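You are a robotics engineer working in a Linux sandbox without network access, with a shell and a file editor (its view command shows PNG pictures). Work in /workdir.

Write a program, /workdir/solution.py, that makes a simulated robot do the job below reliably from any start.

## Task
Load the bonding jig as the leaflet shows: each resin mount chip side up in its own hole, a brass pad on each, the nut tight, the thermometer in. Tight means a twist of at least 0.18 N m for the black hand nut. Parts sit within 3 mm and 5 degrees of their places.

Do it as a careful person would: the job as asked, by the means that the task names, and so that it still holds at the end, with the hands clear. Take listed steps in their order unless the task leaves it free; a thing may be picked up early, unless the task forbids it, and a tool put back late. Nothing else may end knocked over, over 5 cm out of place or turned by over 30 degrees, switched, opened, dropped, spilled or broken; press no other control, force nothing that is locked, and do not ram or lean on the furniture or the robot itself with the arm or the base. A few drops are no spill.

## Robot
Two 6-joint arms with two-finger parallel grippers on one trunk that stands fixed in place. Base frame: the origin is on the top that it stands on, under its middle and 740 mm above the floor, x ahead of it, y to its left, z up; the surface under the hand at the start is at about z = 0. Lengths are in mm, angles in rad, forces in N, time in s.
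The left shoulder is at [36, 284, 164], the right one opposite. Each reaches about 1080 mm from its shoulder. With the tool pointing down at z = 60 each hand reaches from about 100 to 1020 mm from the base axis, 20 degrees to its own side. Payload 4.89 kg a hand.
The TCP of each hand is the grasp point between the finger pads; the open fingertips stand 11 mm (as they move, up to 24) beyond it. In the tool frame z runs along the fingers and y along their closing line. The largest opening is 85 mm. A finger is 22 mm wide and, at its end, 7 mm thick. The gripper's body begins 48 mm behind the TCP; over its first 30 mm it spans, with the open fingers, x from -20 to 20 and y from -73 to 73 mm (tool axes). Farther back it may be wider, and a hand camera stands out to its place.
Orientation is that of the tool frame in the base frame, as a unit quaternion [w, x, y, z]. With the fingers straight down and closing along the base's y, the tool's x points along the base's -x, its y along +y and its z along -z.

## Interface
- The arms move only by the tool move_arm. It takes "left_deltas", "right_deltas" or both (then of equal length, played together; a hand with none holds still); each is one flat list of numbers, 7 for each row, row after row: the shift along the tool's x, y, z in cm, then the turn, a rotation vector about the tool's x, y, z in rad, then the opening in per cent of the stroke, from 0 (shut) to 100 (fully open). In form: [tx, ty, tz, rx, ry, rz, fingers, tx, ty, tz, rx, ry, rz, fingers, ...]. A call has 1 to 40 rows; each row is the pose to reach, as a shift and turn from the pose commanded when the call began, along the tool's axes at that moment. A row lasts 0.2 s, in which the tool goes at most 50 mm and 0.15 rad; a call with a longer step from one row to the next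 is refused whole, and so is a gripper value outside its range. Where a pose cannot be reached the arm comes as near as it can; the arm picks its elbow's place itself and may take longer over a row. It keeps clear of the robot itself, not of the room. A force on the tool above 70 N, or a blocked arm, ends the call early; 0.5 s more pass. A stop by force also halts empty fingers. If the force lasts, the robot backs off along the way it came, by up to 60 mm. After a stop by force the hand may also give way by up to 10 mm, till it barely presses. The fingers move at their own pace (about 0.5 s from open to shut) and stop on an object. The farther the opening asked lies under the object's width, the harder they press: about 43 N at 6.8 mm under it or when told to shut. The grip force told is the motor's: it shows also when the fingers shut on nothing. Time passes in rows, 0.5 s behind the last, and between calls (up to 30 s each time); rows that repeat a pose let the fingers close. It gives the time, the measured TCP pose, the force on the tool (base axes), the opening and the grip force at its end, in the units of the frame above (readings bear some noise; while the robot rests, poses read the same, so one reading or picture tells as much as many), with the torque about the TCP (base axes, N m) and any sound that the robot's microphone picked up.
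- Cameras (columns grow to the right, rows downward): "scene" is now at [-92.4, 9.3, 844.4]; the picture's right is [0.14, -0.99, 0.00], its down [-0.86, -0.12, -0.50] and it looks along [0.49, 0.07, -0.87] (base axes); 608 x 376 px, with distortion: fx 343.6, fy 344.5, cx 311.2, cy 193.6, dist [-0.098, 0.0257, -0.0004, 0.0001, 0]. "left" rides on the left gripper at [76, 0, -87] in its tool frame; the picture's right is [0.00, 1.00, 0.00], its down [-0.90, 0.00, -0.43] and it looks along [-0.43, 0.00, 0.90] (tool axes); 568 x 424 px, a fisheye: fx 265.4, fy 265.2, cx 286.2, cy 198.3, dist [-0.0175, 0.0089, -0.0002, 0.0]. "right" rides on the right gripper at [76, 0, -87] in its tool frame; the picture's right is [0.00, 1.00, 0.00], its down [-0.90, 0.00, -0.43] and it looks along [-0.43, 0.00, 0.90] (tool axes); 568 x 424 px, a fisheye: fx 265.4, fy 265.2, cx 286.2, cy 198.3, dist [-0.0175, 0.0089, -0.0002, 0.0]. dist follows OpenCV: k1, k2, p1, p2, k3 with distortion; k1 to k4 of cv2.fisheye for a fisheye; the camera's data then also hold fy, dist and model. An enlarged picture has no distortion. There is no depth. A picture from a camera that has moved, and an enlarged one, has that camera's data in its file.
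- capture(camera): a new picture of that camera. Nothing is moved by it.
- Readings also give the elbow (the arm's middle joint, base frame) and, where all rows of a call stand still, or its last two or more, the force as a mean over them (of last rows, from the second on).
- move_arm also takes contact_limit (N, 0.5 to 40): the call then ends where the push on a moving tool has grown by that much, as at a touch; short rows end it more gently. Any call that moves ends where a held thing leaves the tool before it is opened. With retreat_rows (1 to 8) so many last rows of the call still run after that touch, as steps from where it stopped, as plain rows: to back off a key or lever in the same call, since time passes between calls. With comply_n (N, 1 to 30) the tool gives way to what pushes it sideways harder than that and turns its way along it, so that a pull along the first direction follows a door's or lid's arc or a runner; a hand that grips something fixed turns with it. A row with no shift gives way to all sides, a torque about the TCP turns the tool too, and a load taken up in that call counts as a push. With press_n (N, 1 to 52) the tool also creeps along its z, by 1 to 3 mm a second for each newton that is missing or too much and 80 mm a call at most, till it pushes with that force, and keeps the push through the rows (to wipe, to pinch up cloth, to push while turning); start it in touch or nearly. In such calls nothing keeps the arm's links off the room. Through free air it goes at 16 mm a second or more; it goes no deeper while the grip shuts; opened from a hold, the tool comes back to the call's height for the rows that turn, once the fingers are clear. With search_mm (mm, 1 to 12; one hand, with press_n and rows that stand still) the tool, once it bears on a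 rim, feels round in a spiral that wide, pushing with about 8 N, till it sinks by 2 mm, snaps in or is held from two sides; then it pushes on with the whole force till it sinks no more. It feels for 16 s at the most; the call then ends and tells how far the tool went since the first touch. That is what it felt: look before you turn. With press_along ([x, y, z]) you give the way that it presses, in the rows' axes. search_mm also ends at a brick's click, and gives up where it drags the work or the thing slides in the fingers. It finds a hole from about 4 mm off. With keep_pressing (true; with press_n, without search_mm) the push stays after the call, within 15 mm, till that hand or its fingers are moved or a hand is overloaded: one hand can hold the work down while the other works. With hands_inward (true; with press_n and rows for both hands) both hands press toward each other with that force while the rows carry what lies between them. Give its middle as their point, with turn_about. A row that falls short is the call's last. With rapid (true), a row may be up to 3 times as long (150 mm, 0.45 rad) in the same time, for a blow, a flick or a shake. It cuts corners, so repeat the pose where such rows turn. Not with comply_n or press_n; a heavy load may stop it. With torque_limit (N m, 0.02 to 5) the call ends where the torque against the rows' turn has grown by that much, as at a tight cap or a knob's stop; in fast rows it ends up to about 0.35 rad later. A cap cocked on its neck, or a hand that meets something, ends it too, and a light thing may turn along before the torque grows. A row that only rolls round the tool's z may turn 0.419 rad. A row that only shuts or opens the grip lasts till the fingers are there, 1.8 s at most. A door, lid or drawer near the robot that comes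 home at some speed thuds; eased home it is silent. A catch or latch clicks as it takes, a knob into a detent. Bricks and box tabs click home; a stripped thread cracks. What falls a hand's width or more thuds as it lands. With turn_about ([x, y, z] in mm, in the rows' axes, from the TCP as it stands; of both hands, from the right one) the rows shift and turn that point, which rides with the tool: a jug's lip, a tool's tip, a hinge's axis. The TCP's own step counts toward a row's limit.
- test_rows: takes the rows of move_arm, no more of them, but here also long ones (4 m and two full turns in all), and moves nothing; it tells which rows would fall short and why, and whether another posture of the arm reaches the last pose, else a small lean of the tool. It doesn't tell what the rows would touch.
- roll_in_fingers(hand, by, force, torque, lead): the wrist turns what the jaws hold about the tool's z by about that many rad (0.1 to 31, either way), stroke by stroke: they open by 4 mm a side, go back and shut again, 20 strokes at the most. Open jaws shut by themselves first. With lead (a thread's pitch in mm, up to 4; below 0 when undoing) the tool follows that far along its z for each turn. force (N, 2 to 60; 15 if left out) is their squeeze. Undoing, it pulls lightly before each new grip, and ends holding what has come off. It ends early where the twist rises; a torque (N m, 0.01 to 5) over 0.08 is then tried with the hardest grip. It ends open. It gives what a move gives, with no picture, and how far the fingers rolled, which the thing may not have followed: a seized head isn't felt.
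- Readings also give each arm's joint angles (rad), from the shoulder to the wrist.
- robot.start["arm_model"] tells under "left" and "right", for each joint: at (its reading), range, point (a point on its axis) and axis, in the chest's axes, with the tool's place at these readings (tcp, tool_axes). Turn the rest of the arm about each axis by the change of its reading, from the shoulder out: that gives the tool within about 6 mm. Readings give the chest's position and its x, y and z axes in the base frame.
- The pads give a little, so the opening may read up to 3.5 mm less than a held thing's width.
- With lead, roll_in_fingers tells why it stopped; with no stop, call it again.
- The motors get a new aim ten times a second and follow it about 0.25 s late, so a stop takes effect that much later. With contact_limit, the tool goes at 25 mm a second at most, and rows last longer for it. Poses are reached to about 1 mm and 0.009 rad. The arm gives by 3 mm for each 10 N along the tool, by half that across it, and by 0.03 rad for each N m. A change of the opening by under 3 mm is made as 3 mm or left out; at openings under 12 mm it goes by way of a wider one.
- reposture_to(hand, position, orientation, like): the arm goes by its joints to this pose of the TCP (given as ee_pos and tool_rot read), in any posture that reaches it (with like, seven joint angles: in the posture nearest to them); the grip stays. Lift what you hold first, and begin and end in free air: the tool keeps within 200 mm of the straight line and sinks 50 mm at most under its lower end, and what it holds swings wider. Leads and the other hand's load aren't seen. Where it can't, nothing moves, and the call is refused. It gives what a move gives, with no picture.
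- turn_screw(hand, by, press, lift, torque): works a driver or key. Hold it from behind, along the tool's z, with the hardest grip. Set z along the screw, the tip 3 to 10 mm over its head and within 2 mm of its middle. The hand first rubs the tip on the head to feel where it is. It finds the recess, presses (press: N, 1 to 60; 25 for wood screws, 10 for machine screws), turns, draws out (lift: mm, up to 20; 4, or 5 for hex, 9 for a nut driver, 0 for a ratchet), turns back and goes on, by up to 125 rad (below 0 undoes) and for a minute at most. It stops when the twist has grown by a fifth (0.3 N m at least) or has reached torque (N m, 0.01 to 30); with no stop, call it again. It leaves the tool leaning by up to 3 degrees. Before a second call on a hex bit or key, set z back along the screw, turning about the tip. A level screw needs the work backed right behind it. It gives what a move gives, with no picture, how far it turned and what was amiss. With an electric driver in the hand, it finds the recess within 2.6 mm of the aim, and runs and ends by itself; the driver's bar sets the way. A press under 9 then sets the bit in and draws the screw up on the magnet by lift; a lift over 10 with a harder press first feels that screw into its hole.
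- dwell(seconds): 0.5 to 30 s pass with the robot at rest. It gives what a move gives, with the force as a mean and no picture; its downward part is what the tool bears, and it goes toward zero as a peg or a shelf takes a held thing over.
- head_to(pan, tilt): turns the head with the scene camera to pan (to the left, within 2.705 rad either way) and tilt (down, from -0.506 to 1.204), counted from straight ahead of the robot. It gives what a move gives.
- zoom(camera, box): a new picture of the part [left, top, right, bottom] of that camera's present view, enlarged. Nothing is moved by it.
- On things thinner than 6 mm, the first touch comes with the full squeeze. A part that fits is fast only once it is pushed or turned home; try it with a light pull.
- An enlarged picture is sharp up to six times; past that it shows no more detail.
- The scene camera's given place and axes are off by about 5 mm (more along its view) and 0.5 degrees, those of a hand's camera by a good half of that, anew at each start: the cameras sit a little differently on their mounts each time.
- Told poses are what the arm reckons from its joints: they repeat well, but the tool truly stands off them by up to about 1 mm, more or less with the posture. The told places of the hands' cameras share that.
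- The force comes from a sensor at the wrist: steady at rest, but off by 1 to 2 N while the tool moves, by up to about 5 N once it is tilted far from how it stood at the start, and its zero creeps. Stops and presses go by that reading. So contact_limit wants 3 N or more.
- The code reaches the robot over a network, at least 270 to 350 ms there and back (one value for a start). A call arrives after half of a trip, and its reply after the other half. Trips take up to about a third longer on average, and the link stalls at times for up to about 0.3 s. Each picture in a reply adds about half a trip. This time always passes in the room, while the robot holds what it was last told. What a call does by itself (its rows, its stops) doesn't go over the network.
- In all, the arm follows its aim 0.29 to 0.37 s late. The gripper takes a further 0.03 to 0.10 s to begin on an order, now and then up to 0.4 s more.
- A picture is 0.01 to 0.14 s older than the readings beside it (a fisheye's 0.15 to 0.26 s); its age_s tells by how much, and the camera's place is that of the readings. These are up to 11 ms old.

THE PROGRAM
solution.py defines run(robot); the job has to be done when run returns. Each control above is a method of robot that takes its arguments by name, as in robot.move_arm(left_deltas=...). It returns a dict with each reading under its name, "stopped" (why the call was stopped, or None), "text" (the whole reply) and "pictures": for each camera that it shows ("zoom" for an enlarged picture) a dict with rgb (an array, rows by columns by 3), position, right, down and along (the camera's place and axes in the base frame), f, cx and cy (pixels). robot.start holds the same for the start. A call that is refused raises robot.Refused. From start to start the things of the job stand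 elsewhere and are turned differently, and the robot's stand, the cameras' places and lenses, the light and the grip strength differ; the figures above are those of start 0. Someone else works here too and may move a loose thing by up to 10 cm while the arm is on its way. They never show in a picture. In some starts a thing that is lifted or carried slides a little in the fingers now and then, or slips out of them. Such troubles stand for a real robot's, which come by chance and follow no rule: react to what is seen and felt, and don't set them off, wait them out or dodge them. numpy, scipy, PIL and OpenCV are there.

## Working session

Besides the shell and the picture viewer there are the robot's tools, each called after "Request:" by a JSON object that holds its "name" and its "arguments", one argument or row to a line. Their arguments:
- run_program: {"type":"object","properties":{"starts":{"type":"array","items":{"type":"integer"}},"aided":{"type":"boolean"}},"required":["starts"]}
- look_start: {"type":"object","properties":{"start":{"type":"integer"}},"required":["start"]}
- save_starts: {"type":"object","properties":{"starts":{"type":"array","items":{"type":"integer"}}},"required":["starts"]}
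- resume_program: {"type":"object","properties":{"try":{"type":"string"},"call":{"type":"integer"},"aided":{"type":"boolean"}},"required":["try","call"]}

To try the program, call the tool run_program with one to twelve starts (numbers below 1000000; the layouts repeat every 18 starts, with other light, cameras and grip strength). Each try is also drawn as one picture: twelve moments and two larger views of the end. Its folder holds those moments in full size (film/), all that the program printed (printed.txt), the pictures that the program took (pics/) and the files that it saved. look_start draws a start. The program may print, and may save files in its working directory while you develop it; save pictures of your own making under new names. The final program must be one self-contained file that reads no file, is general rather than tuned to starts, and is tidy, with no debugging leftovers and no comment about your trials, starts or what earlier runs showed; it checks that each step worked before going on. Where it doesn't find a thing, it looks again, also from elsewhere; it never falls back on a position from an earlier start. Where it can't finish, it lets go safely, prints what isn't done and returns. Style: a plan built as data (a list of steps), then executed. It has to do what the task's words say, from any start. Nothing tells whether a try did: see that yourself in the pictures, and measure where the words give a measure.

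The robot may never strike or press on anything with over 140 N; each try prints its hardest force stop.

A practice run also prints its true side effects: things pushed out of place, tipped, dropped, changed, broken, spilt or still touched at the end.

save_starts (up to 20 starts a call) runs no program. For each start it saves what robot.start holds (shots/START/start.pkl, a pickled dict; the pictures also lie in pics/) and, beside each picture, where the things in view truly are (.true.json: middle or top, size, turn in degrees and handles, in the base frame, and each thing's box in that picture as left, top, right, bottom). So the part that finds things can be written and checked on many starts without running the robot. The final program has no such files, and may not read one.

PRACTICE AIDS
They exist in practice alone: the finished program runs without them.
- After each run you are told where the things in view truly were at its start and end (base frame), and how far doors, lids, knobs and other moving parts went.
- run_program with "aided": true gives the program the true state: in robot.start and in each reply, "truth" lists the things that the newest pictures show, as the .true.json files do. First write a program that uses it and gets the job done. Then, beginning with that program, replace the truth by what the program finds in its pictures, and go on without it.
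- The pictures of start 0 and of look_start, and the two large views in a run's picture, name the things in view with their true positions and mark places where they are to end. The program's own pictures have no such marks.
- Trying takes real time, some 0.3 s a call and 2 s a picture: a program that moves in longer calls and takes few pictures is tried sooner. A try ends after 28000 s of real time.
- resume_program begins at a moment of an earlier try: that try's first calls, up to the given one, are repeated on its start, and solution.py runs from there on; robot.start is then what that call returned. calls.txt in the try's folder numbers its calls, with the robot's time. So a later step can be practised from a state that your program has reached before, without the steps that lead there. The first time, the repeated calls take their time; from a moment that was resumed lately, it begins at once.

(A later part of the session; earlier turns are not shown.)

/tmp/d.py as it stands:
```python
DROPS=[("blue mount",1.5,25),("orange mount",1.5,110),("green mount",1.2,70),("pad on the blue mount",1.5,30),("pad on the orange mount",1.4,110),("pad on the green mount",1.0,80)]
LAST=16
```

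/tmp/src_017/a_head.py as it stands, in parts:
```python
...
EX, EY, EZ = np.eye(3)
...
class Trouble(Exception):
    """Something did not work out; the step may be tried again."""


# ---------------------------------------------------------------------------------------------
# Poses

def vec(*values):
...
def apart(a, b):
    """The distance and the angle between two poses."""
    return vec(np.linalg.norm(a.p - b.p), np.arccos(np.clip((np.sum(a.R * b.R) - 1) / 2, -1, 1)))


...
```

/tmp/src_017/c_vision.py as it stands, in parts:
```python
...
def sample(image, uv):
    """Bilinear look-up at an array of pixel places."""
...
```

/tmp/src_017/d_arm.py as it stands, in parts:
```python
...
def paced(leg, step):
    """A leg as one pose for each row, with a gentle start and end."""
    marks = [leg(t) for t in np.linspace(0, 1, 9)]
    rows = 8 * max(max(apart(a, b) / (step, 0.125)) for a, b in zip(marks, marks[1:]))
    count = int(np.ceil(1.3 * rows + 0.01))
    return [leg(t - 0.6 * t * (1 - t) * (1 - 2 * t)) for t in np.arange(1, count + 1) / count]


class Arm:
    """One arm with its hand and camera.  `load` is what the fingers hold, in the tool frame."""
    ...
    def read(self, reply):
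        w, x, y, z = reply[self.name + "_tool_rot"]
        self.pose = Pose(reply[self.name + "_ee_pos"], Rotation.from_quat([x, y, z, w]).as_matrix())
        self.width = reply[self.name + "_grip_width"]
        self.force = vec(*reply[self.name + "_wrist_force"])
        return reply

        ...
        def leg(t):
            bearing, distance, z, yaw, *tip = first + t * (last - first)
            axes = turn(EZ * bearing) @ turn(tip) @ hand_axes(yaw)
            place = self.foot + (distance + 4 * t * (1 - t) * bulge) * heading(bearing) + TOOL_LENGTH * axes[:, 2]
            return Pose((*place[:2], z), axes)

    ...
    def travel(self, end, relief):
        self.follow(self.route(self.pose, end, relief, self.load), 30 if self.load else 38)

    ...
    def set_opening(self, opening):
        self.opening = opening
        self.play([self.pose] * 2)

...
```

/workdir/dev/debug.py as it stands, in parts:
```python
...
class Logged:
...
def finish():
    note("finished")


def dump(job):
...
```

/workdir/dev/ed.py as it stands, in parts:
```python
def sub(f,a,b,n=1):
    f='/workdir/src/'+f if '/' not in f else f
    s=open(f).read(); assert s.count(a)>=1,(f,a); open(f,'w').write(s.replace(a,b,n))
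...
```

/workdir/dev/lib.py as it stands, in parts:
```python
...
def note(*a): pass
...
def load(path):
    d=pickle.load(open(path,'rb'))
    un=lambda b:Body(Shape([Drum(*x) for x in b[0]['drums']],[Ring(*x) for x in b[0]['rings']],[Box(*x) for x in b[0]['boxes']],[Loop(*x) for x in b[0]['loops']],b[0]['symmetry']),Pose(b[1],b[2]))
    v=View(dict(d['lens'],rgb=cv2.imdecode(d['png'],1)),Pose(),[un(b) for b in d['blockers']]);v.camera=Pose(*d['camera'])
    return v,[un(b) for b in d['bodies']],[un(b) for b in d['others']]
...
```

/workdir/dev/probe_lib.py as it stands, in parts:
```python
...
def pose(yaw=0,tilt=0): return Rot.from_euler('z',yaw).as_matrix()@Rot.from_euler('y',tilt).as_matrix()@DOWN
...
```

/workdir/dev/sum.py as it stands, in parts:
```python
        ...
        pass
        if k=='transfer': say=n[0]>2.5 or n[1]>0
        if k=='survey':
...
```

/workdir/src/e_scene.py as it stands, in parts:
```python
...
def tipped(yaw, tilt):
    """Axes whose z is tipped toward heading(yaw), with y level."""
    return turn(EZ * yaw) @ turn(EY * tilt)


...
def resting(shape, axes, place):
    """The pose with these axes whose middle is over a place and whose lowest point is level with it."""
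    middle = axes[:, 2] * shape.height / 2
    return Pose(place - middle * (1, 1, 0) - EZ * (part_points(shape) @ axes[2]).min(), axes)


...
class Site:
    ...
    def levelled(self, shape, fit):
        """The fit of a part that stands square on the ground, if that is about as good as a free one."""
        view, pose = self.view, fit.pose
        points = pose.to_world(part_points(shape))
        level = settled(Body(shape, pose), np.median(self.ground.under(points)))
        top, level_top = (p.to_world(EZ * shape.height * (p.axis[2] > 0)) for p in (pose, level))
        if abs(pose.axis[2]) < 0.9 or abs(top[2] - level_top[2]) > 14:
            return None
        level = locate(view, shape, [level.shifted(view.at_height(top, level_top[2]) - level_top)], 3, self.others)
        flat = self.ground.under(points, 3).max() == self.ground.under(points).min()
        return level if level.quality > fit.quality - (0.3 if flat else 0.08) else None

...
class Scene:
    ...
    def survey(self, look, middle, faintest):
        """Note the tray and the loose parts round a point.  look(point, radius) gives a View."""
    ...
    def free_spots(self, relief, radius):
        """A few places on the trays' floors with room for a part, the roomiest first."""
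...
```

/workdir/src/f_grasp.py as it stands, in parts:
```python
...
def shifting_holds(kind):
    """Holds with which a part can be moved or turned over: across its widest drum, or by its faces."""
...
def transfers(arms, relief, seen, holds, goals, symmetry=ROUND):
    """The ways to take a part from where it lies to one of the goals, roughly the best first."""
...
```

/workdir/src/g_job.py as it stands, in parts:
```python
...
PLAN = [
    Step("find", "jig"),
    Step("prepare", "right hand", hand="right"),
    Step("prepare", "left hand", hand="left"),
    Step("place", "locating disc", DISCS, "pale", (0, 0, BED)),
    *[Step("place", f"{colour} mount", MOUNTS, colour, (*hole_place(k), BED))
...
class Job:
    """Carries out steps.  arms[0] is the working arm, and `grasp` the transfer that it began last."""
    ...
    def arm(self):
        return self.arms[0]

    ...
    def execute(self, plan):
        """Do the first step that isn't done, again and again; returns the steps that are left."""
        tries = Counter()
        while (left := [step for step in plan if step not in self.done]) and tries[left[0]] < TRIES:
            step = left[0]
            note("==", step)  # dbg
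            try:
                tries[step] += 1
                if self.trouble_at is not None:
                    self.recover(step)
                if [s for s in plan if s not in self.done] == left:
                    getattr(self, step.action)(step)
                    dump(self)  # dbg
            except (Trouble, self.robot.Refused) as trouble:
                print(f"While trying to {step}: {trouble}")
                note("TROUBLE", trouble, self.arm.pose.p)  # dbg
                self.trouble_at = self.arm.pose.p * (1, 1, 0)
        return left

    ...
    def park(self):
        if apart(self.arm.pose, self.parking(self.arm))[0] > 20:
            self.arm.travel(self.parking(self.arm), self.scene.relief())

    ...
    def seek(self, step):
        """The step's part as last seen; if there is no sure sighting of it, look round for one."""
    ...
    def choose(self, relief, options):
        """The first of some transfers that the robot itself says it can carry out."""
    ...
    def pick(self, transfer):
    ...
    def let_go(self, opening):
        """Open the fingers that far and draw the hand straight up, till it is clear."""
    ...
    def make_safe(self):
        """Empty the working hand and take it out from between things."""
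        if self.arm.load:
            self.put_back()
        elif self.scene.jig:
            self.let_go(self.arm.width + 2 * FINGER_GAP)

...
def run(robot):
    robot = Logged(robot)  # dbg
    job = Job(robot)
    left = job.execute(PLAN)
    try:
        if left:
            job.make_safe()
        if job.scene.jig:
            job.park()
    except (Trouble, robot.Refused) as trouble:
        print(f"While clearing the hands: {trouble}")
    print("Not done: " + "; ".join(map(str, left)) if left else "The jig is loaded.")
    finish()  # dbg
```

```bash
cd /workdir; cat src/c_vision.py; cat dev/build.py dev/debug.py dev/ed.py dev/m.py
```

```text
# ---------------------------------------------------------------------------------------------
# Pictures, and fitting shapes to their edges

HUES = {"red": (2, 11), "orange": (23, 11), "yellow": (52, 13), "green": (135, 25), "blue": (221, 20)}
COLOUR_RINGS = (0.55, 0.7, 0.85, 1.3, 1.6, 1.9)
CHIP_RADII = np.arange(2.0, 11.0)


def sample(image, uv):
    """Bilinear look-up at an array of pixel places."""
    flat = np.asarray(uv, np.float32).reshape(-1, 2)
    columns = 4096
    padded = np.zeros((-(-len(flat) // columns) * columns, 2), np.float32)
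    padded[:len(flat)] = flat
    values = cv2.remap(image, padded.reshape(-1, columns, 2), None, cv2.INTER_LINEAR,
                       borderMode=cv2.BORDER_REPLICATE)
    return values.reshape(len(padded), -1)[:len(flat)].reshape(*np.shape(uv)[:-1], -1)


def camera_pose(picture):
    axes = np.column_stack([picture["right"], picture["down"], picture["along"]])
    u, _, vt = np.linalg.svd(axes)
    return Pose(picture["position"], u @ vt)


def through_lens(lens, local):
    """Pixel places of points given in a camera's frame."""
    depth = np.maximum(local[..., 2], 1e-3)
    x, y = local[..., 0] / depth, local[..., 1] / depth
    k = lens.get("dist")
    if lens.get("model") == "fisheye":
        off = np.hypot(x, y) + 1e-12
        a = np.arctan(off)
        scale = a * (1 + k[0] * a ** 2 + k[1] * a ** 4 + k[2] * a ** 6 + k[3] * a ** 8) / off
    elif k is not None:
        square = np.minimum(x * x + y * y, 2.0)
        scale = 1 + k[0] * square + k[1] * square ** 2
    else:
        scale = 1.0
    return np.stack([lens["cx"] + lens["f"] * scale * x, lens["cy"] + lens.get("fy", lens["f"]) * scale * y], -1)


class Eye:
    """A camera at a pose, and the bodies that stand in its way."""

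    def __init__(self, lens, camera, blockers=()):
        self.lens, self.camera, self.blockers = lens, camera, list(blockers)
        self.size = vec(*lens["rgb"].shape[1::-1])

    def project(self, points):
        return through_lens(self.lens, self.camera.to_local(points))

    def shows(self, points, margin=3):
        uv = self.project(points)
        inside = ((uv > margin) & (uv < self.size - 1 - margin)).all(-1)
        return inside & (self.camera.to_local(points)[..., 2] > 20)

    def pixel_size(self, point):
        return max(self.camera.to_local(point)[2], 20) / self.lens["f"]

    def at_height(self, point, z):
        """The point on the same line of sight at another height."""
        way = point - self.camera.p
        return self.camera.p + way * (z - self.camera.p[2]) / way[2]

    def box_round(self, point, radius):
        """A square part of the picture that holds a ball."""
        half = self.lens["f"] * np.arcsin(min(radius / np.linalg.norm(point - self.camera.p), 0.6))
        middle = np.clip(self.project(point), half, self.size - half)
        return [int(v) for v in (*(middle - half), *(middle + half))]

    def outline(self, body, others=(), spacing=None):
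        """The body's edge points that can be seen, in its own frame, with their normals in the picture."""
        eye = self.camera.p
        spacing = spacing or 6 * self.pixel_size(body.pose.p)
        local, tangents = edges_of(body.shape, body.pose.to_local(eye), spacing)
        points = body.pose.to_world(local)
        along = self.project(points + tangents @ body.pose.R.T * 0.1) - self.project(points)
        seen = self.shows(points) & ~hidden_by(body, points, eye, -0.08)
        seen &= np.linalg.norm(along, axis=1) * self.pixel_size(body.pose.p) > 0.025
        for other in self.blockers:
            seen &= ~hidden_by(other, points, eye, -0.5)
        for other in others:
            seen &= ~hidden_by(other, points, eye, -0.1)
        return local[seen], unit(along[seen]) @ np.array([[0.0, -1.0], [1.0, 0.0]])


class View(Eye):
    """A picture, seen through the camera that took it."""

    def __init__(self, picture, mount_error=Pose(), blockers=()):
        self.told = camera_pose(picture)
        super().__init__(picture, self.told @ mount_error, blockers)
        self.rgb = np.ascontiguousarray(picture["rgb"])
        self.tone = (255 * ((self.rgb.astype(np.float32) + 6) / 261) ** 0.7).astype(np.float32)
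        self.soft = cv2.GaussianBlur(self.tone, (0, 0), 1.0)
        self._directions = {}

    def shrunk(self, pixel, point):
        """The same view with pixels that span that much at a point."""
        side = int(self.size[0] * min(1, self.pixel_size(point) / pixel))
        scale = side / self.size[0]
        picture = dict(self.lens, rgb=cv2.resize(self.rgb, None, fx=scale, fy=scale, interpolation=cv2.INTER_AREA))
        picture.update({key: self.lens[key] * scale for key in ("f", "fy") if key in self.lens})
        picture.update({key: (self.lens[key] + 0.5) * scale - 0.5 for key in ("cx", "cy")})
        return View(picture, self.told.inverse() @ self.camera, self.blockers)

    @cached_property
    def edges(self):
        """For each pixel the doubled angle of its colour gradient, as a vector of length 0 to 1."""
        gx, gy = cv2.Sobel(self.soft, -1, 1, 0, scale=1 / 8), cv2.Sobel(self.soft, -1, 0, 1, scale=1 / 8)
        xx, yy, xy = (gx * gx).sum(2), (gy * gy).sum(2), (gx * gy).sum(2)
        return np.dstack([xx - yy, 2 * xy]) / (xx + yy + 3.0 ** 2)[..., None]

    def directions(self, blur):
        if blur not in self._directions:
            self._directions[blur] = cv2.GaussianBlur(self.edges, (0, 0), blur)
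        return self._directions[blur]

    def covered_by(self, bodies):
        """The pixels in which some bodies show, with a small margin."""
        mask = np.zeros(self.rgb.shape[:2], np.uint8)
        for points in solids(bodies):
            if self.camera.to_local(points)[:, 2].min() > 10:
                cv2.fillConvexPoly(mask, cv2.convexHull(self.project(points).round().astype(np.int32)), 1)
        return cv2.dilate(mask, cv2.getStructuringElement(cv2.MORPH_ELLIPSE, (9, 9))) > 0

    def traced(self, bodies):
        """The pixels in which the edges of some bodies show, give or take a millimetre."""
        mask = np.zeros(self.rgb.shape[:2], np.float32)
        for body in bodies:
            pixel = self.pixel_size(body.pose.p)
            local, normals = self.outline(body, spacing=3)
            uv, along = self.project(body.pose.to_world(local)), normals[:, ::-1] * (2 / pixel, -2 / pixel)
            cv2.polylines(mask, np.int32(np.stack([uv - along, uv + along], 1)), False, 1, int(2 / pixel) + 1)
        return mask

    def clutter(self, points, known):
        """How many edges that run all ways (0 to 1) lie round each point, other than on known bodies."""
        strength = np.linalg.norm(self.edges, axis=2) * ~self.covered_by(known + self.blockers)
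        blur = 12 / self.pixel_size(points.mean(0))
        every_way = cv2.GaussianBlur(strength ** 2, (0, 0), blur)
        one_way = np.linalg.norm(cv2.GaussianBlur(self.edges * strength[..., None], (0, 0), blur), axis=2)
        return sample(every_way - one_way, self.project(points))[:, 0]

    def chip_shows(self, mount):
        """Whether the top face of a mount at a pose bears a chip."""
        ways = np.array([heading(a) for a in np.arange(24) * np.pi / 12])
        tones = sample(self.soft, self.project(mount.to_world(CHIP_RADII[:, None, None] * ways + EZ * MOUNT.height)))
        contrast = np.median(np.linalg.norm(tones[2:] - tones[:-2], axis=2).max(0))
        note("chip", contrast)  # dbg
        return contrast > 14

    def likeness(self, body, others=()):
        """How well (0 to 1) a body's colour in the picture goes with each colour's name."""
        uv = self.project(body.pose.to_world(self.outline(body, others)[0]))
        middle = (uv.min(0) + uv.max(0)) / 2
        inside, around = (sample(self.rgb, middle + (cv2.convexHull(np.float32(uv))[:, 0] - middle) * scales)
                          .reshape(-1, 3) / np.float32(255) for scales in np.reshape(COLOUR_RINGS, (2, 3, 1, 1)))
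        hues, saturations, _ = cv2.cvtColor(inside[None], cv2.COLOR_RGB2HSV)[0].T
        hue, saturation, _ = cv2.cvtColor(np.median(inside, 0)[None, None], cv2.COLOR_RGB2HSV)[0, 0]
        lightness = np.median(inside) / max(np.median(around), 0.05)
        vivid = np.interp(saturation, (0.25, 0.42), (0, 1))
        scores = {name: vivid * np.exp(-0.5 * (wrap(hue - own, 360) / leeway) ** 2)
                  for name, (own, leeway) in HUES.items()}
        scores["brass"] = min(1.0, 3 * np.mean((saturations > 0.3) & (np.abs(hues - 47) < 22)))
        scores["black"] = (1 - vivid) * max(np.interp(lightness, (0.5, 0.75), (1, 0)),
                                            np.interp(np.median(inside), (0.25, 0.35), (1, 0)))
        scores["pale"] = (1 - vivid) * np.interp(lightness, (0.35, 0.55), (0, 1))
        return scores

    def nearest_edges(self, uv, normals, reach):
        """How far along each normal the likeliest edge lies (px), and how clear it is (0 to 1)."""
        steps = np.arange(-reach - 1.5, reach + 1.6, 0.5)
        line = uv[:, None] + steps[None, :, None] * normals[:, None]
        aside = 2.0 * normals[:, None, ::-1] * (1, -1)
        profile = sum(sample(self.soft, line + k * aside) for k in (-1, 0, 1)) / 3
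        slope = np.linalg.norm(profile[:, 4:] - profile[:, :-4], axis=2) / 2
        steps = steps[3:-3]
        before, here, after = slope[:, :-2], slope[:, 1:-1], slope[:, 2:]
        clear = here ** 2 / (here ** 2 + 3.0 ** 2) * ((here >= before) & (here > after))
        merit = clear * (1 + 0.12 * np.log1p(here)) * np.exp(-(steps / reach) ** 2)
        rows, best = np.arange(len(uv)), merit.argmax(1)
        a, b, c = before[rows, best], here[rows, best], after[rows, best]
        return steps[best] + np.clip(0.25 * (c - a) / np.maximum(2 * b - a - c, 1e-6), -0.25, 0.25), clear[rows, best]


def doubled(normals):
    return np.stack([normals[..., 0] ** 2 - normals[..., 1] ** 2, 2 * normals[..., 0] * normals[..., 1]], -1)


def best_shifts(view, body, others, reach, plane):
    """Slide a body in a plane (two directions); the two places where its outline matches best, with scores."""
    pixel = view.pixel_size(body.pose.p)
    local, normals = view.outline(body, others, max(12 * pixel, body.shape.radius / 12))
    if len(local) < 8:
        return [(-1.0, body.pose)]
    points = body.pose.to_world(local)
    uv = view.project(points)
    rates = np.stack([view.project(points + way) - uv for way in plane])
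    step = max(2.5 * pixel, reach / 30)
    ticks = np.arange(-int(reach / step), int(reach / step) + 1) * step
    shifts = np.stack(np.meshgrid(ticks, ticks), -1).reshape(-1, 2)
    shifts = shifts[np.linalg.norm(shifts, axis=1) <= reach]
    found = sample(view.directions(round(0.5 * step / pixel + 0.3)), uv + np.tensordot(shifts, rates, 1))
    scores = (found * doubled(normals)).sum(2).mean(1)
    best = scores.argmax()
    second = np.where(np.linalg.norm(shifts - shifts[best], axis=1) > 4 * step + 3, scores, -1).argmax()
    return [(scores[k], body.pose.shifted(shifts[k] @ np.array(plane))) for k in (best, second)
            if scores[k] >= min(scores[best], 0.5 * scores[best])]


def solve_edges(places, targets, normals, weights, start, spread, scale):
    """Robust least squares: the parameters that bring places(parameters) onto the edges found."""
    values = np.array(start, float)
    misses = ((places(values) - targets) * normals).sum(1)
    nudges = np.diag(np.minimum(spread, 1e-3))
    rates = np.column_stack([(((places(values + n) - targets) * normals).sum(1) - misses) / n.sum() for n in nudges])
    prior = 1 / np.square(spread)
    change = np.zeros(len(values))
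    for _ in range(5):
        trust = 0.25 * weights / (1 + ((misses + rates @ change) / scale) ** 2) ** 2 / scale ** 2
        change = np.linalg.solve(rates.T @ (rates * trust[:, None]) + np.diag(prior),
                                 -rates.T @ (trust * misses) - prior * values)
    return values + change


Fit = namedtuple("Fit", "pose quality count weakest", defaults=(0.0, 0, 0.0))
LEVEL = (30, 30, 1e-4, 1e-6, 1e-6, 0.3)
STANDING = (30, 30, 5, 1e-6, 1e-6, 0.3)
FREE = (30, 30, 10, 0.3, 0.3, 0.3)


def fit_at(view, body, others=()):
    """How well (0 to 1) a picture bears out a body's outline: in all, and in its weakest direction."""
    local, normals = view.outline(body, others)
    if len(local) < 12:
        return Fit(body.pose)
    uv = view.project(body.pose.to_world(local))
    reach = np.clip(round(0.7 / view.pixel_size(body.pose.p)), 2, 5)
    offsets, clear = view.nearest_edges(uv, normals, reach)
    along = (unit(sample(view.directions(1), uv + offsets[:, None] * normals)) * doubled(normals)).sum(1)
    scores = clear * np.exp(-(offsets / (0.75 * reach)) ** 2) * np.clip(along + 0.2, 0, 1)
    facing = (normals @ np.array([heading(k * np.pi / 6)[:2] for k in range(6)]).T) ** 4
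    return Fit(body.pose, float(scores.mean()), len(local), float((scores @ facing / (facing.sum(0) + 1)).min()))


def refine(view, body, others=(), spread=LEVEL, axes=np.eye(3)):
    """Fit a body to the edges near its outline.  spread: how far it may shift and turn along axes."""
    def posed(values):
        return body.pose.turned(turn(axes @ values[3:]), middle).shifted(axes @ values[:3])

    middle, values = middle_of(body), np.zeros(6)
    for reach in (7, 5, 3.5, 2.5, 2, 2):
        pose = posed(values)
        local, normals = view.outline(Body(body.shape, pose), others)
        if len(local) < 12:
            return Fit(body.pose)
        uv = view.project(pose.to_world(local))
        offsets, clear = view.nearest_edges(uv, normals, reach)
        values = solve_edges(lambda v: view.project(posed(v).to_world(local)), uv + offsets[:, None] * normals,
                             normals, clear, values, np.array(spread, float), 0.6 * reach)
    return fit_at(view, Body(body.shape, posed(values)), others)


def locate_all(view, shape, guesses, reach, others=(), spread=LEVEL, axes=np.eye(3), plane=(EX, EY), keep=3):
    """Distinct fits of a shape within reach of the guessed poses, the best first."""
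    rough = sorted((found for pose in guesses for found in best_shifts(view, Body(shape, pose), others, reach, plane)),
                   key=lambda found: -found[0])
    starts = []
    for _, pose in rough:
        if len(starts) < keep and all(max(apart(pose, other) / (6, 0.03)) > 1 for other in starts):
            starts.append(pose)
    return sorted((refine(view, Body(shape, pose), others, spread, axes) for pose in starts),
                  key=lambda fit: -fit.quality)


def locate(*args, **options):
    return locate_all(*args, **options)[0]


def spun(shape, pose):
    """A pose turned about its own axis in every way that looks different."""
    count = 1 if shape.symmetry == ROUND else 36 // shape.symmetry
    return [pose @ upright((0, 0, 0), 2 * np.pi * k / 36) for k in range(count)]


def tiles(middle, half_x, half_y, pitch):
    """Places on a grid round a middle."""
    xs, ys = (np.arange(-round(half / pitch), round(half / pitch) + 1) * pitch for half in (half_x, half_y))
    return np.stack(np.meshgrid(middle[0] + xs, middle[1] + ys, [0.0]), -1).reshape(-1, 3)


def calibrate(views, base):
    """How a hand camera really sits on its mount, from views of the bare base all round."""
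    def split(values):
        return (Pose(values[:3], turn(values[3:6])),
                upright(base.p + (*values[6:8], 0), base.yaw + values[8]))

    values = np.zeros(9)
    spread = vec(3, 3, 3, 0.006, 0.006, 0.006, 20, 20, 0.1)
    for reach in (None, 6, 4, 3, 2, 2):
        error, pose = split(values)
        matches = []
        for view in views:
            view.camera = view.told @ error
            seen_at = pose if reach else locate(view, BASE, [pose], 12, spread=(30, 30, 3, 0.005, 0.005, 0.1)).pose
            local, normals = view.outline(Body(BASE, seen_at))
            uv = view.project(seen_at.to_world(local))
            offsets, clear = view.nearest_edges(uv, normals, reach or 3)
            matches.append((local, uv + offsets[:, None] * normals, normals, clear))

        def places(v):
            error, pose = split(v)
            return np.vstack([through_lens(view.lens, (view.told @ error).to_local(pose.to_world(match[0])))
                              for view, match in zip(views, matches)])

        targets, normals, clear = (np.concatenate([m[k] for m in matches]) for k in (1, 2, 3))
        values = solve_edges(places, targets, normals, clear * (1 if reach else 400), values, spread,
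                             0.8 * reach if reach else 20)
    return split(values)


import glob,sys,re
final='final' in sys.argv
parts=[open(f).read() for f in sorted(glob.glob('/workdir/src/*.py'))]
s=''.join(parts)
if final: s=''.join(l for l in s.splitlines(True) if not l.rstrip().endswith('# dbg'))
else:
    s+=open('/workdir/dev/debug.py').read()
    for a in sys.argv[1:]: s+='\n'+open(a).read()
compile(s,'solution.py','exec')
open('/workdir/solution.py','w').write(s);print(len(s.splitlines()),'lines')


import time as _time, pickle as _pickle, os as _os
_LOG = open("log.txt", "w")
_STATE = dict(n=0, t=0.0, t0=_time.time(), truth=None)


def _fmt(v):
    if isinstance(v, np.ndarray):
        return "[" + ",".join("%.2f" % x if abs(x - round(x)) > 1e-9 else "%d" % x for x in v.ravel()) + "]"
    if isinstance(v, (float, np.floating)):
        return "%.3f" % v
    if isinstance(v, (list, tuple)):
        return "(" + " ".join(_fmt(x) for x in v) + ")"
    return str(v)


def note(*a):
    _LOG.write("%4d %6.1f %4d " % (_STATE.get("calls", 0), _STATE["t"], _time.time() - _STATE["t0"]) + " ".join(_fmt(v) for v in a) + "\n")
    _LOG.flush()


def show(name, view, bodies, others=(), **more):
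    _STATE["n"] += 1
    im = view.rgb.copy()
    for b in bodies:
        for u in view.project(b.pose.to_world(view.outline(b, others)[0])):
            cv2.circle(im, (int(u[0] * 16), int(u[1] * 16)), 10, (0, 255, 0), -1, cv2.LINE_AA, 4)
    _os.makedirs("dbg", exist_ok=True)
    stem = "dbg/%03d_%s" % (_STATE["n"], name)
    cv2.imwrite(stem + ".jpg", im[..., ::-1], [cv2.IMWRITE_JPEG_QUALITY, 90])
    pack = lambda b: (dict(drums=[tuple(d) for d in b.shape.drums], rings=[tuple(d) for d in b.shape.rings], boxes=[tuple(d) for d in b.shape.boxes], loops=[tuple(d) for d in b.shape.loops], symmetry=b.shape.symmetry), b.pose.p, b.pose.R)
    lens = {k: v for k, v in view.lens.items() if k != "rgb"}
    _pickle.dump(dict(lens=lens, png=cv2.imencode(".png", view.rgb)[1], camera=(view.camera.p, view.camera.R), blockers=[pack(b) for b in view.blockers], bodies=[pack(b) for b in bodies], others=[pack(b) for b in others], more=more), open(stem + ".pkl", "wb"))
    note("      pic", stem)


class Logged:
    def __init__(self, robot):
        self._r, self.start, self.Refused = robot, robot.start, robot.Refused

    def __getattr__(self, name):
        def call(**kw):
            reply = getattr(self._r, name)(**kw)
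            _STATE["calls"] = _STATE.get("calls", 0) + 1
            _STATE["t"] = reply.get("t", _STATE["t"])
            if reply.get("stopped") and "contact_limit" not in kw:
                note("   STOPPED", name, reply["stopped"])
            extra = {k: v for k, v in reply.items() if "sound" in k or "heard" in k or "microphone" in k}
            if extra:
                note("   SOUND", extra)
            if "search_mm" in kw:
                note("   SEARCH", reply["stopped"], reply["text"][-300:].replace("\n", " | "))
            if name == "test_rows" and "short" in reply["text"]:
                note("   ", reply["text"][-200:])
            return reply
        return call


def finish():
    note("finished")


def dump(job):
    sc, pr = job.scene, lambda p: (p.p, p.R)
    start = job.robot.start
    slim = {k: v for k, v in start.items() if k not in ("pictures", "truth", "text")}
    slim["pictures"] = {h: dict(start["pictures"][h], rgb=np.zeros(start["pictures"][h]["rgb"].shape[:2] + (0,))) for h in HANDS}
    state = dict(start=slim, jig=pr(sc.jig), leaflet=pr(sc.leaflet), trays=[pr(t) for t in sc.trays],
                 seated={n: pr(b.pose) for n, b in sc.seated.items()},
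                 loose=[(KINDS.index(s.kind), pr(s.pose), s.quality, s.likeness) for s in sc.loose],
                 arms=[(a.name, pr(a.mount_error)) for a in job.arms], calls=_STATE.get("calls", 0), done=[PLAN.index(s) for s in job.done])
    _os.makedirs("state", exist_ok=True)
    _pickle.dump(state, open("state/%02d_%d.pkl" % (len(job.done), state["calls"]), "wb"))


def restore(robot, state):
    now = robot.start
    robot = Logged(robot)
    robot.start = state["start"]
    _STATE["calls"] = state["calls"]
    job = Job(robot)
    sc = job.scene
    sc.jig, sc.leaflet, sc.trays = Pose(*state["jig"]), Pose(*state["leaflet"]), [Pose(*t) for t in state["trays"]]
    job.done = [PLAN[k] for k in state["done"]]
    sc.seated = {st.part: Body(st.kind.shape, Pose(st.seat)) for st in job.done if st.kind}
    sc.loose = [Sighting(KINDS[k], Pose(*p), q, l) for k, p, q, l in state["loose"]]
    job.arms.sort(key=lambda a: a.name != state["arms"][0][0])
    if "left_ee_pos" not in now:
        now = robot.dwell(seconds=0.5)
    for a, (_, e) in zip(job.arms, state["arms"]):
        a.mount_error = Pose(*e)
        a.read(now)
    return job
def sub(f,a,b,n=1):
    f='/workdir/src/'+f if '/' not in f else f
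    s=open(f).read(); assert s.count(a)>=1,(f,a); open(f,'w').write(s.replace(a,b,n))
def between(f,a,b,new):
    f='/workdir/src/'+f if '/' not in f else f
    s=open(f).read(); i=s.index(a); j=s.index(b,i+1) if b else len(s); open(f,'w').write(s[:i]+new+s[j:])
"""python dev/m.py RUN cols size name... : montage of debug pictures."""
import sys,glob,cv2
sys.path.insert(0,'/workdir/dev')
from mont import mont
run=glob.glob(f'/workdir/runs/{sys.argv[1]}*')[0]
fs=[f for n in sys.argv[4:] for f in sorted(glob.glob(f'{run}/dbg/{n}*.jpg'))]
mont([cv2.imread(f)[...,::-1].copy() for f in fs],'/tmp/m.png',int(sys.argv[2]),int(sys.argv[3]),[f.split('/')[-1] for f in fs])
```

```bash
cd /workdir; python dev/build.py
```

```text
1895 lines
```

Request:
{"name": "run_program", "arguments": {
  "starts": [25,24]
}}

```text
start 25: the program crashed; ended at 144 s after 65 calls; force stops 0; side effects: none; picture: runs/018_start25/film.png
truly, at the start (base frame, mm): bonding jig base middle [340.0, -30.0, 58.0], turned -90.0 degrees; white locating disc middle [405.0, 255.0, 21.0], turned -90.0 degrees; red resin mount middle [225.0, 222.0, 18.0], turned -53.0 degrees; black resin mount middle [285.0, 329.0, 18.0], turned -45.0 degrees; yellow resin mount middle [237.0, 145.0, 18.0], turned -90.0 degrees; green resin mount middle [300.0, 145.0, 18.0], turned -90.0 degrees; orange resin mount middle [300.0, 220.0, 18.0], turned -90.0 degrees; blue resin mount middle [237.0, 295.0, 18.0], turned -90.0 degrees; brass pressure pad middle [277.0, -271.0, 23.0], turned 70.0 degrees; brass pressure pad middle [408.0, -318.0, 23.0], turned 9.0 degrees; brass pressure pad middle [304.0, -355.0, 23.0], turned -90.0 degrees; brass pressure pad middle [236.0, -205.0, 23.0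], turned -90.0 degrees; brass pressure pad middle [213.0, -278.0, 23.0], turned 135.0 degrees; brass pressure pad middle [236.0, -355.0, 23.0], turned -90.0 degrees; pressure plate middle [415.0, -218.0, 19.0], turned -90.0 degrees; red buffer sleeve middle [455.0, -325.0, 16.0], turned -90.0 degrees
truly, at the end (base frame, mm): bonding jig base middle [340.0, -30.0, 58.0], turned -90.0 degrees; white locating disc middle [405.0, 255.0, 21.0], turned -90.0 degrees; red resin mount middle [225.0, 222.0, 18.0], turned -53.0 degrees; black resin mount middle [285.0, 329.0, 18.0], turned -45.0 degrees; yellow resin mount middle [237.0, 145.0, 18.0], turned -90.0 degrees; green resin mount middle [300.0, 145.0, 18.0], turned -90.0 degrees; orange resin mount middle [300.0, 220.0, 18.0], turned -90.0 degrees; blue resin mount middle [237.0, 295.0, 18.0], turned -90.0 degrees; brass pressure pad middle [277.0, -271.0, 23.0], turned 70.0 degrees; brass pressure pad middle [408.0, -318.0, 23.0], turned 9.0 degrees; brass pressure pad middle [304.0, -355.0, 23.0], turned -90.0 degrees; brass pressure pad middle [236.0, -205.0, 23.0], turned -90.0 degrees; brass pressure pad middle [213.0, -278.0, 23.0], turned 135.0 degrees; brass pressure pad middle [236.0, -355.0, 23.0], turned -90.0 degrees; pressure plate middle [415.0, -218.0, 19.0], turned -90.0 degrees; red buffer sleeve middle [455.0, -325.0, 16.0], turned -90.0 degrees
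Traceback (most recent call last):
  File "solution.py", line 1792, in run
    left = job.execute(PLAN)
  File "solution.py", line 1400, in execute
    getattr(self, step.action)(step)
    ~~~~~~~~~~~~~~~~~~~~~~~~~~^^^^^^
  File "solution.py", line 1427, in prepare
    self.survey(self.scene.jig.p + self.arm.side * 255 * EY)
    ~~~~~~~~~~~^^^^^^^^^^^^^^^^^^^^^^^^^^^^^^^^^^^^^^^^^^^^^
  File "solution.py", line 1541, in survey
    scene.survey(arm.look, middle, faintest)
    ~~~~~~~~~~~~^^^^^^^^^^^^^^^^^^^^^^^^^^^^
  File "solution.py", line 1093, in survey
    if not self.identify(look, spot, SMALL_KINDS):
           ~~~~~~~~~~~~~^^^^^^^^^^^^^^^^^^^^^^^^^
  File "solution.py", line 1101, in identify
    seen = self.likeliest(view, spot, reach, kinds)
  File "solution.py", line 1125, in likeliest
    found += filter(self.is_new, [site.measure(kind, fit.pose) for fit in fits[:2] if fit.quality > 0.33])
                                  ~~~~~~~~~~~~^^^^^^^^^^^^^^^^
  File "solution.py", line 990, in measure
    pose, quality = fit.pose, self.credit(shape, fit)
                              ~~~~~~~~~~~^^^^^^^^^^^^
  File "solution.py", line 979, in credit
    borrowed = sample(self.known_edges, view.project(fit.pose.to_world(view.outline(body, self.others)[0]))).mean()
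               ~~~~~~^^^^^^^^^^^^^^^^^^^^^^^^^^^^^^^^^^^^^^^^^^^^^^^^^^^^^^^^^^^^^^^^^^^^^^^^^^^^^^^^^^^^^^^
  File "solution.py", line 353, in sample
    values = cv2.remap(image, padded.reshape(-1, columns, 2), None, cv2.INTER_LINEAR,
cv2.error: OpenCV(4.12.0) /io/opencv/modules/imgproc/src/imgwarp.cpp:1703: error: (-215:Assertion failed) !_map1.empty() in function 'remap'

start 24: the program ran to its end; ended at 1164 s after 503 calls; force stops 0; side effects: none; picture: runs/018_start24/film.png
truly, at the start (base frame, mm): bonding jig base middle [340.0, 20.0, 58.0], turned -90.0 degrees; white locating disc middle [405.0, 305.0, 21.0], turned -90.0 degrees; red resin mount middle [237.0, 270.0, 18.0], turned -90.0 degrees; black resin mount middle [288.0, 347.0, 18.0], turned -79.0 degrees; yellow resin mount middle [237.0, 195.0, 18.0], turned -90.0 degrees; green resin mount middle [300.0, 195.0, 18.0], turned -90.0 degrees; orange resin mount middle [300.0, 270.0, 18.0], turned -90.0 degrees; blue resin mount middle [237.0, 345.0, 18.0], turned -90.0 degrees; brass pressure pad middle [304.0, -155.0, 23.0], turned -90.0 degrees; brass pressure pad middle [304.0, -230.0, 23.0], turned -90.0 degrees; brass pressure pad middle [293.0, -291.0, 23.0], turned 20.0 degrees; brass pressure pad middle [236.0, -155.0, 23.0], turned -90.0 degrees; brass pressure pad middle [254.0, -224.0, 23.0], turned -90.0 degrees; brass pressure pad middle [227.0, -334.0, 23.0], turned 179.0 degrees; pressure plate middle [415.0, -168.0, 19.0], turned -90.0 degrees; red buffer sleeve middle [455.0, -275.0, 16.0], turned -90.0 degrees
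truly, at the end (base frame, mm): bonding jig base middle [339.0, 19.0, 58.0], turned -90.0 degrees; white locating disc middle [339.0, 20.0, 34.0], turned -90.0 degrees; red resin mount middle [338.0, -28.0, 31.0], turned -162.0 degrees; black resin mount middle [380.0, -4.0, 31.0], turned 130.0 degrees; yellow resin mount middle [381.0, 44.0, 31.0], turned -93.0 degrees; green resin mount middle [339.0, 68.0, 31.0], turned -38.0 degrees; orange resin mount middle [297.0, 44.0, 31.0], turned -151.0 degrees; blue resin mount middle [297.0, -3.0, 31.0], turned 123.0 degrees; brass pressure pad middle [297.0, -4.0, 52.0], turned -88.0 degrees; brass pressure pad middle [339.0, 68.0, 52.0], turned -61.0 degrees; brass pressure pad middle [380.0, -5.0, 52.0], turned 21.0 degrees; brass pressure pad middle [298.0, 44.0, 52.0], turned -91.0 degrees; brass pressure pad middle [381.0, 43.0, 52.0], turned -89.0 degrees; brass pressure pad middle [338.0, -28.0, 52.0], turned -165.0 degrees; pressure plate middle [339.0, 19.0, 61.0], turned -91.0 degrees; red buffer sleeve middle [339.0, 19.0, 80.0], turned -90.0 degrees
While trying to place the green mount: it slipped out of the fingers
While trying to place the yellow mount: the fingers did not get hold of it
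While trying to place the pad on the red mount: it slipped out of the fingers
The jig is loaded.
```

```bash
cd /workdir; python - <<'E'
import sys; sys.path.insert(0,'dev')
from ed import *
sub('/workdir/dev/sum.py',"if k=='transfer': say=n[0]>2.5 or n[1]>0","if k=='transfer': say=n[0]>3 or n[1]>0 or n[5]>.1 or n[6]>.1")
E
python dev/sum.py 018; tail -8 runs/018_start25/log.txt
```

```text
## 018_start24  503 1163.6 2163 finished
38 survey 10 parts; 
63 survey 18 parts; 
78 locating disc | STOPPED move_arm stopped in row 2 (left hand): it sank and bears again, or is held from two sides; the commanded pose is now the m
78 locating disc | searched [0.83,1.48,-0.14] [-1.70,-0.80,-3.30]
124 green mount | STOPPED move_arm stopped in row 7 (left hand): the held thing left the tool; the commanded pose is now the measured one
124 green mount | TROUBLE it slipped out of the fingers [303.70,169.70,144.70]
124 again == place the green mount
166 survey 15 parts; 
191 yellow mount | TROUBLE the fingers did not get hold of it [236.60,195.60,38.20]
191 again == place the yellow mount
217 survey 15 parts; 
264 red mount | load [-1.57,-0.17,2.22] [-0.20,-0.76,0.10] 0.796 272 29.500
288 pad on the blue m | confirm [-0.34,1.77,-0.70] 0.914 0.891 297
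365 pad on the red mo | STOPPED move_arm stopped in row 6 (right hand): the held thing left the tool; the commanded pose is now the measured one
365 pad on the red mo | TROUBLE it slipped out of the fingers [251.50,-306.60,110.70]
365 again == place the pad on the red mount
387 survey 7 parts; 
lowest {'scene': 0.54, 'leaflet': 0.8, 'examine': 0.73, 'jig': 0.72, 'load': 0.72, 'confirm': 0.77, 'unreachable': 2}
## 018_start25   65  111.2  207 chip 87.550
35 survey 10 parts; 
lowest {'scene': 0.52, 'leaflet': 0.81}
  64  111.2  202 chip 93.508
  64  111.2  202 chip 86.737
  64  111.2  202 chip 87.778
  64  111.2  204    identify ((7 2 0.400) (4 88 0.090) (4 87 0.070))
  64  111.2  204       pic dbg/043_identify
  65  111.2  207 chip 85.766
  65  111.2  207 chip 79.916
  65  111.2  207 chip 87.550
```

```bash
cd /workdir; grep -v -e chip -e ' pic ' runs/018_start24/log.txt | awk '$1>=66 && $1<=80' | cut -c1-220; echo ...;  grep -v -e chip -e ' pic ' runs/018_start24/log.txt | awk '$1>=118 && $1<=230' | cut -c1-200 | grep -v -e identify -e spot
```

```text
  66  152.0  219 examine [405.62,305.20,8.00] [1.61,-0.00,0.00] 0.000 0.857 pale
  67  152.0  221 transfer left cost 1.921 hold 0 25.800 lean 0.550 0.550 tilt 0.000 0.000 [339,20,21]
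  71  160.7  228 grip 25.900 [0.34,0.21,0.14] [-1.30,-0.40,1.10]
  73  166.2  238 jig [340.43,20.20,0.23] 0.004 [0.04,0.23,0] 0.815 218
  74  166.2  239 load [-0.34,-0.39,-0.19] [0.14,-0.18,-0.12] 0.716 416 25.900
  77  176.4  254 lowered True [0.63,-0.02,38.56] [-2,0.50,-2.90] entry 94.773
  78  187.8  286    STOPPED move_arm stopped in row 2 (left hand): it sank and bears again, or is held from two sides; the commanded pose is now the measured one
  78  187.8  286    SEARCH stopped in row 2 (left hand): it sank and bears again, or is held from two sides; the commanded pose is now the measured one  went since the first touch: [0.5, 1.7, 0.0] | chest position: [0.2,
  78  187.8  286 searched [0.83,1.48,-0.14] [-1.70,-0.80,-3.30]
...
 118  262.7  394 examine [299.72,194.65,8.00] [0.01,-0.16,-0.00] 0.000 0.895 green
 119  262.7  395 transfer left cost 0.274 hold 0 30 lean 0.000 0.000 tilt 0.000 0.000 [339,68,21]
 123  271.0  402 grip 30.000 [-0.32,0.15,-0.00] [-0.50,-0.30,1.10]
 124  273.4  405    STOPPED move_arm stopped in row 7 (left hand): the held thing left the tool; the commanded pose is now the measured one
 124  273.4  405 TROUBLE it slipped out of the fingers [303.70,169.70,144.70]
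 124  273.4  405 == place the green mount
 128  281.1  413 jig [339.20,19.81,-0.15] 0.005 [1.34,0.35,0] 0.869 303
 166  284.7  562 survey [303.70,169.70,0] ((2 yellow [236,195,8] 0 0.840) (2 black [287,347,8] 0 0.810) (2 red [236,270,8] 0 0.800) (2 green [303,196,8] 0 0.800) (3 brass [254,-224,8] 0 0.820) (3 bras
 167  284.7  564 transfer left cost 0.310 hold 0 30 lean 0.000 0.000 tilt 0.000 0.000 [339,68,21]
 169  369.8  567 examine [303.34,195.71,8.00] [0.35,-0.15,-0.00] 0.000 0.791 green
 170  369.8  568 transfer left cost 0.310 hold 0 30 lean 0.000 0.000 tilt 0.000 0.000 [339,68,21]
 174  378.9  575 grip 30.000 [0.26,0.29,0.30] [-0.30,0.20,0.90]
 176  382.5  580 jig [339.71,19.70,-0.38] 0.006 [0.65,0.75,0] 0.828 257
 176  382.5  580 guide [0.28,0.80,0.00] 0.835 303
 177  382.5  582 load [-0.81,-0.43,0.63] [0.40,-0.53,0.01] 0.796 270 30.000
 180  390.6  595 lowered True [-0.55,-0.18,3.65] [-0.30,-0.50,0.70] entry 9.548
 183  394.0  602 confirm [-0.61,1.06,-0.02] 0.347 0.851 216
 183  394.0  602 == place the yellow mount
 184  394.0  603 transfer left cost 0.318 hold 0 30 lean 0.000 0.000 tilt 0.000 0.000 [381,44,21]
 186  399.0  607 examine [236.53,195.00,8.00] [0.29,0.28,-0.00] 0.000 0.838 yellow
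 187  399.0  607 transfer left cost 0.272 hold 0 30 lean 0.000 0.000 tilt 0.000 0.000 [381,44,21]
 191  407.5  614 grip 0.000 [0.07,0.60,0.20] [-0.30,-0.10,0]
 191  407.5  614 TROUBLE the fingers did not get hold of it [236.60,195.60,38.20]
 191  407.5  614 == place the yellow mount
 217  413.9  689 survey [236.60,195.60,0] ((2 yellow [319,219,8] 0 0.820) (2 black [287,348,8] 0 0.820) (2 red [236,270,8] 0 0.810) (3 brass [254,-224,8] 0 0.820) (3 brass [304,-155,8] 0 0.790) (3 bra
 218  413.9  691 transfer left cost 0.285 hold 0 30 lean 0.000 0.000 tilt 0.000 0.000 [381,44,21]
 220  456.1  695 examine [318.98,217.78,8.00] [0.44,-1.11,-0.00] 0.000 0.862 yellow
 221  456.1  696 transfer left cost 0.287 hold 0 30 lean 0.000 0.000 tilt 0.000 0.000 [381,44,21]
 225  464.5  703 grip 30.000 [0.02,0.22,-0.10] [0,0.10,0.50]
 227  468.5  709 jig [339.32,19.67,-0.18] 0.005 [0.48,0.54,0] 0.866 274
 227  468.5  709 guide [-0.30,0.60,0.00] 0.764 335
 228  468.5  711 load [-0.72,-0.05,0.79] [-0.09,-0.64,-0.00] 0.843 270 30.000
```

```bash
cd /workdir; python - <<'E'
import sys; sys.path.insert(0,'dev')
from ed import *
sub('c_vision.py','''    padded = np.zeros((-(-len(flat) // columns) * columns, 2), np.float32)''','''    padded = np.zeros(((len(flat) // columns + 1) * columns, 2), np.float32)''')
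sub('c_vision.py','''    return values.reshape(len(padded), -1)[:len(flat)].reshape(*np.shape(uv)[:-1], -1)''','''    values = values.reshape(len(padded), -1)
    return values[:len(flat)].reshape(*np.shape(uv)[:-1], values.shape[1])''')
sub('e_scene.py','''        return level if level.quality > fit.quality - (0.3 if flat else 0.08) else None''','''        return level if level.count and level.quality > fit.quality - (0.3 if flat else 0.08) else None''')
sub('a_head.py','''    """Something did not work out; the step may be tried again."""
''','''    """Something did not work out; the step may be tried again."""


# A picture that shows too little can also upset the numerics.
MISHAPS = (Trouble, ValueError, IndexError, ZeroDivisionError, cv2.error)
''')
sub('g_job.py','''            except (Trouble, self.robot.Refused) as trouble:
                print(f"While trying to {step}: {trouble}")
''','''            except (*MISHAPS, self.robot.Refused) as trouble:
                print(f"While trying to {step}: {trouble}")
                isinstance(trouble, Trouble) or note("TROUBLE crash", __import__("traceback").format_exc().replace("\\n", " | "))  # dbg
''')
sub('g_job.py','''    except (Trouble, robot.Refused) as trouble:''','''    except (*MISHAPS, robot.Refused) as trouble:''')
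import json,glob
for k in range(18):
    f=glob.glob(f'shots/{k}/**/*scene*.true.json',recursive=True)
    if not f: print(k,'none'); continue
    d=json.load(open(f[0]))
    it=d if isinstance(d,list) else d.get('things',d)
    print(k,[ (t.get('middle')) for t in it if 'jig' in t.get('name','')], end='; ')
E
```

```text
0 [None]; 1 [None]; 2 [None]; 3 [None]; 4 [None]; 5 [None]; 6 [None]; 7 [None]; 8 [None]; 9 [None]; 10 [None]; 11 [None]; 12 [None]; 13 [None]; 14 [None]; 15 [None]; 16 [None]; 17 [None]; 
```

```bash
cd /workdir; python - <<'E'
import json,glob
for k in range(18):
    f=glob.glob(f'shots/{k}/**/*scene*.true.json',recursive=True)
    d=json.load(open(f[0]))
    it=d if isinstance(d,list) else d.get('things',d)
    j=[t for t in it if 'jig' in t.get('name','')][0]
    if k==0: print(j)
    print(k,[v for kk,v in j.items() if 'mid' in kk or 'top' in kk][:1], end='; ')
E
```

```text
{'name': 'bonding jig base', 'centre': [390.0, 70.0, 58.0], 'size': [170.0, 170.0, 116.0], 'yaw': -90.0, 'tilt': 0, 'foot_top_z': [0.0, 116.0], 'box': [276, 161, 345, 223]}
0 [[0.0, 116.0]]; 1 [[0.0, 116.0]]; 2 [[0.0, 116.0]]; 3 [[0.0, 116.0]]; 4 [[0.0, 116.0]]; 5 [[0.0, 116.0]]; 6 [[0.0, 116.0]]; 7 [[0.0, 116.0]]; 8 [[0.0, 116.0]]; 9 [[0.0, 116.0]]; 10 [[0.0, 116.0]]; 11 [[0.0, 116.0]]; 12 [[0.0, 116.0]]; 13 [[0.0, 116.0]]; 14 [[0.0, 116.0]]; 15 [[0.0, 116.0]]; 16 [[0.0, 116.0]]; 17 [[0.0, 116.0]]; 
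```

```bash
cd /workdir; python - <<'E'
import json,glob
for k in range(18):
    f=glob.glob(f'shots/{k}/**/*scene*.true.json',recursive=True)
    d=json.load(open(f[0]))
    it=d if isinstance(d,list) else d.get('things',d)
    j=[t for t in it if 'jig' in t.get('name','')][0]
    print(k,j['centre'][:2], end='; ')
E
cat > dev/x_drop.py <<'E'
"""Recovery practice: MODE(job) -> 'tilt' (parts are let go leaning, over a tray) or 'slip' (let go on the way)."""
import random as _random


def tilt_drops(job, rnd):
    for name, lean, height in DROPS:
        step = next(s for s in PLAN if s.part == name)
        seen = job.seek(step)
        relief, shape = job.scene.relief(seen), seen.kind.shape
        spot = job.scene.free_spots(relief, shape.radius)[0]
        yaws = rnd.sample(range(8), 8)
        goals = [Goal(0.3 * k, resting(shape, tipped(y * np.pi / 4, lean), spot + EZ * height)) for k, y in enumerate(yaws)]
        transfer = job.choose(relief, transfers(list(job.arms), relief, seen, shifting_holds(seen.kind), goals))
        if not transfer:
            note("TROUBLE no drop", name)
            continue
        try:
            job.pick(transfer)
            job.arm.travel(transfer.place, job.scene.relief())
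            seen.pose, seen.quality = resting(shape, transfer.goal.pose.R, spot), 0.0
            job.scene.loose.append(seen)
            job.let_go(70)
            note("TROUBLE dropped", name, spot)
        except Trouble as t:
            note("TROUBLE in drop", t)
    job.scene.loose = []
    for side in (-1, 1):
        job.survey(job.scene.jig.p + side * 255 * EY)
    dump(job)


def arm_slips(job, rnd):
    todo, now, plain_place, plain_follow = dict(SLIPS), {}, Job.place, Arm.follow

    def place(self, step):
        now["part"] = step.part
        return plain_place(self, step)

    def follow(self, legs, step=38):
        if self.load and len(legs) == 3 and now.get("part") in todo:
            share = todo.pop(now["part"])
            poses = [pose for leg in legs if max(apart(leg(0), leg(1)) / (0.1, 1e-3)) > 1 for pose in paced(leg, step)]
            cut = min(len(poses), max(1, round(share * len(poses))))
            path = (poses + [poses[-1]] * 3)[:cut + 3][-40:]
            rows = self.rows(path)
            key = self.name + "_deltas"
            for k in range(len(path) - 3, len(path)):
                rows[key][7 * k + 6] = min(100, (self.width + 14) / 0.85)
            self.read(self.robot.move_arm(**rows))
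            self.load = None
            self.set_opening(0)
            raise Trouble("let go on purpose")
        return plain_follow(self, legs, step)

    Job.place, Arm.follow = place, follow


def run(robot):
    robot = Logged(robot)
    job = Job(robot)
    job.execute(PLAN[:3])
    rnd = _random.Random(int(job.scene.jig.p[0] * 1000))
    (tilt_drops if MODE(job) == "tilt" else arm_slips)(job, rnd)
    print("left:", [str(s) for s in job.execute(PLAN[:LAST])])
    job.make_safe()
    job.park()
    finish()
E
```

```text
0 [390.0, 70.0]; 1 [290.0, -30.0]; 2 [340.0, 20.0]; 3 [340.0, 70.0]; 4 [290.0, 120.0]; 5 [290.0, 20.0]; 6 [340.0, 20.0]; 7 [340.0, -30.0]; 8 [340.0, 120.0]; 9 [390.0, 120.0]; 10 [340.0, 20.0]; 11 [390.0, 170.0]; 12 [340.0, -30.0]; 13 [340.0, 20.0]; 14 [340.0, 120.0]; 15 [290.0, 20.0]; 16 [340.0, 120.0]; 17 [340.0, 20.0]; 
```

```bash
cd /workdir; cat > /tmp/d.py <<'E'
MODE=lambda job: "tilt" if job.scene.jig.p[1] < 50 else "slip"
DROPS=[("blue mount",1.5,20),("orange mount",2.7,20),("pad on the blue mount",1.5,25),("pad on the orange mount",2.7,20),("buffer sleeve",1.5,20),("hand nut",2.7,20)]
SLIPS={"locating disc":0.3,"green mount":0.9,"black mount":0.6,"pad on the orange mount":0.95,"pad on the black mount":0.6,"pressure plate":0.35,"buffer sleeve":0.95,"washer":0.7,"hand nut":0.9,"thermometer":0.6}
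LAST=99
E
python dev/build.py dev/x_drop.py /tmp/d.py
```

```text
1974 lines
```

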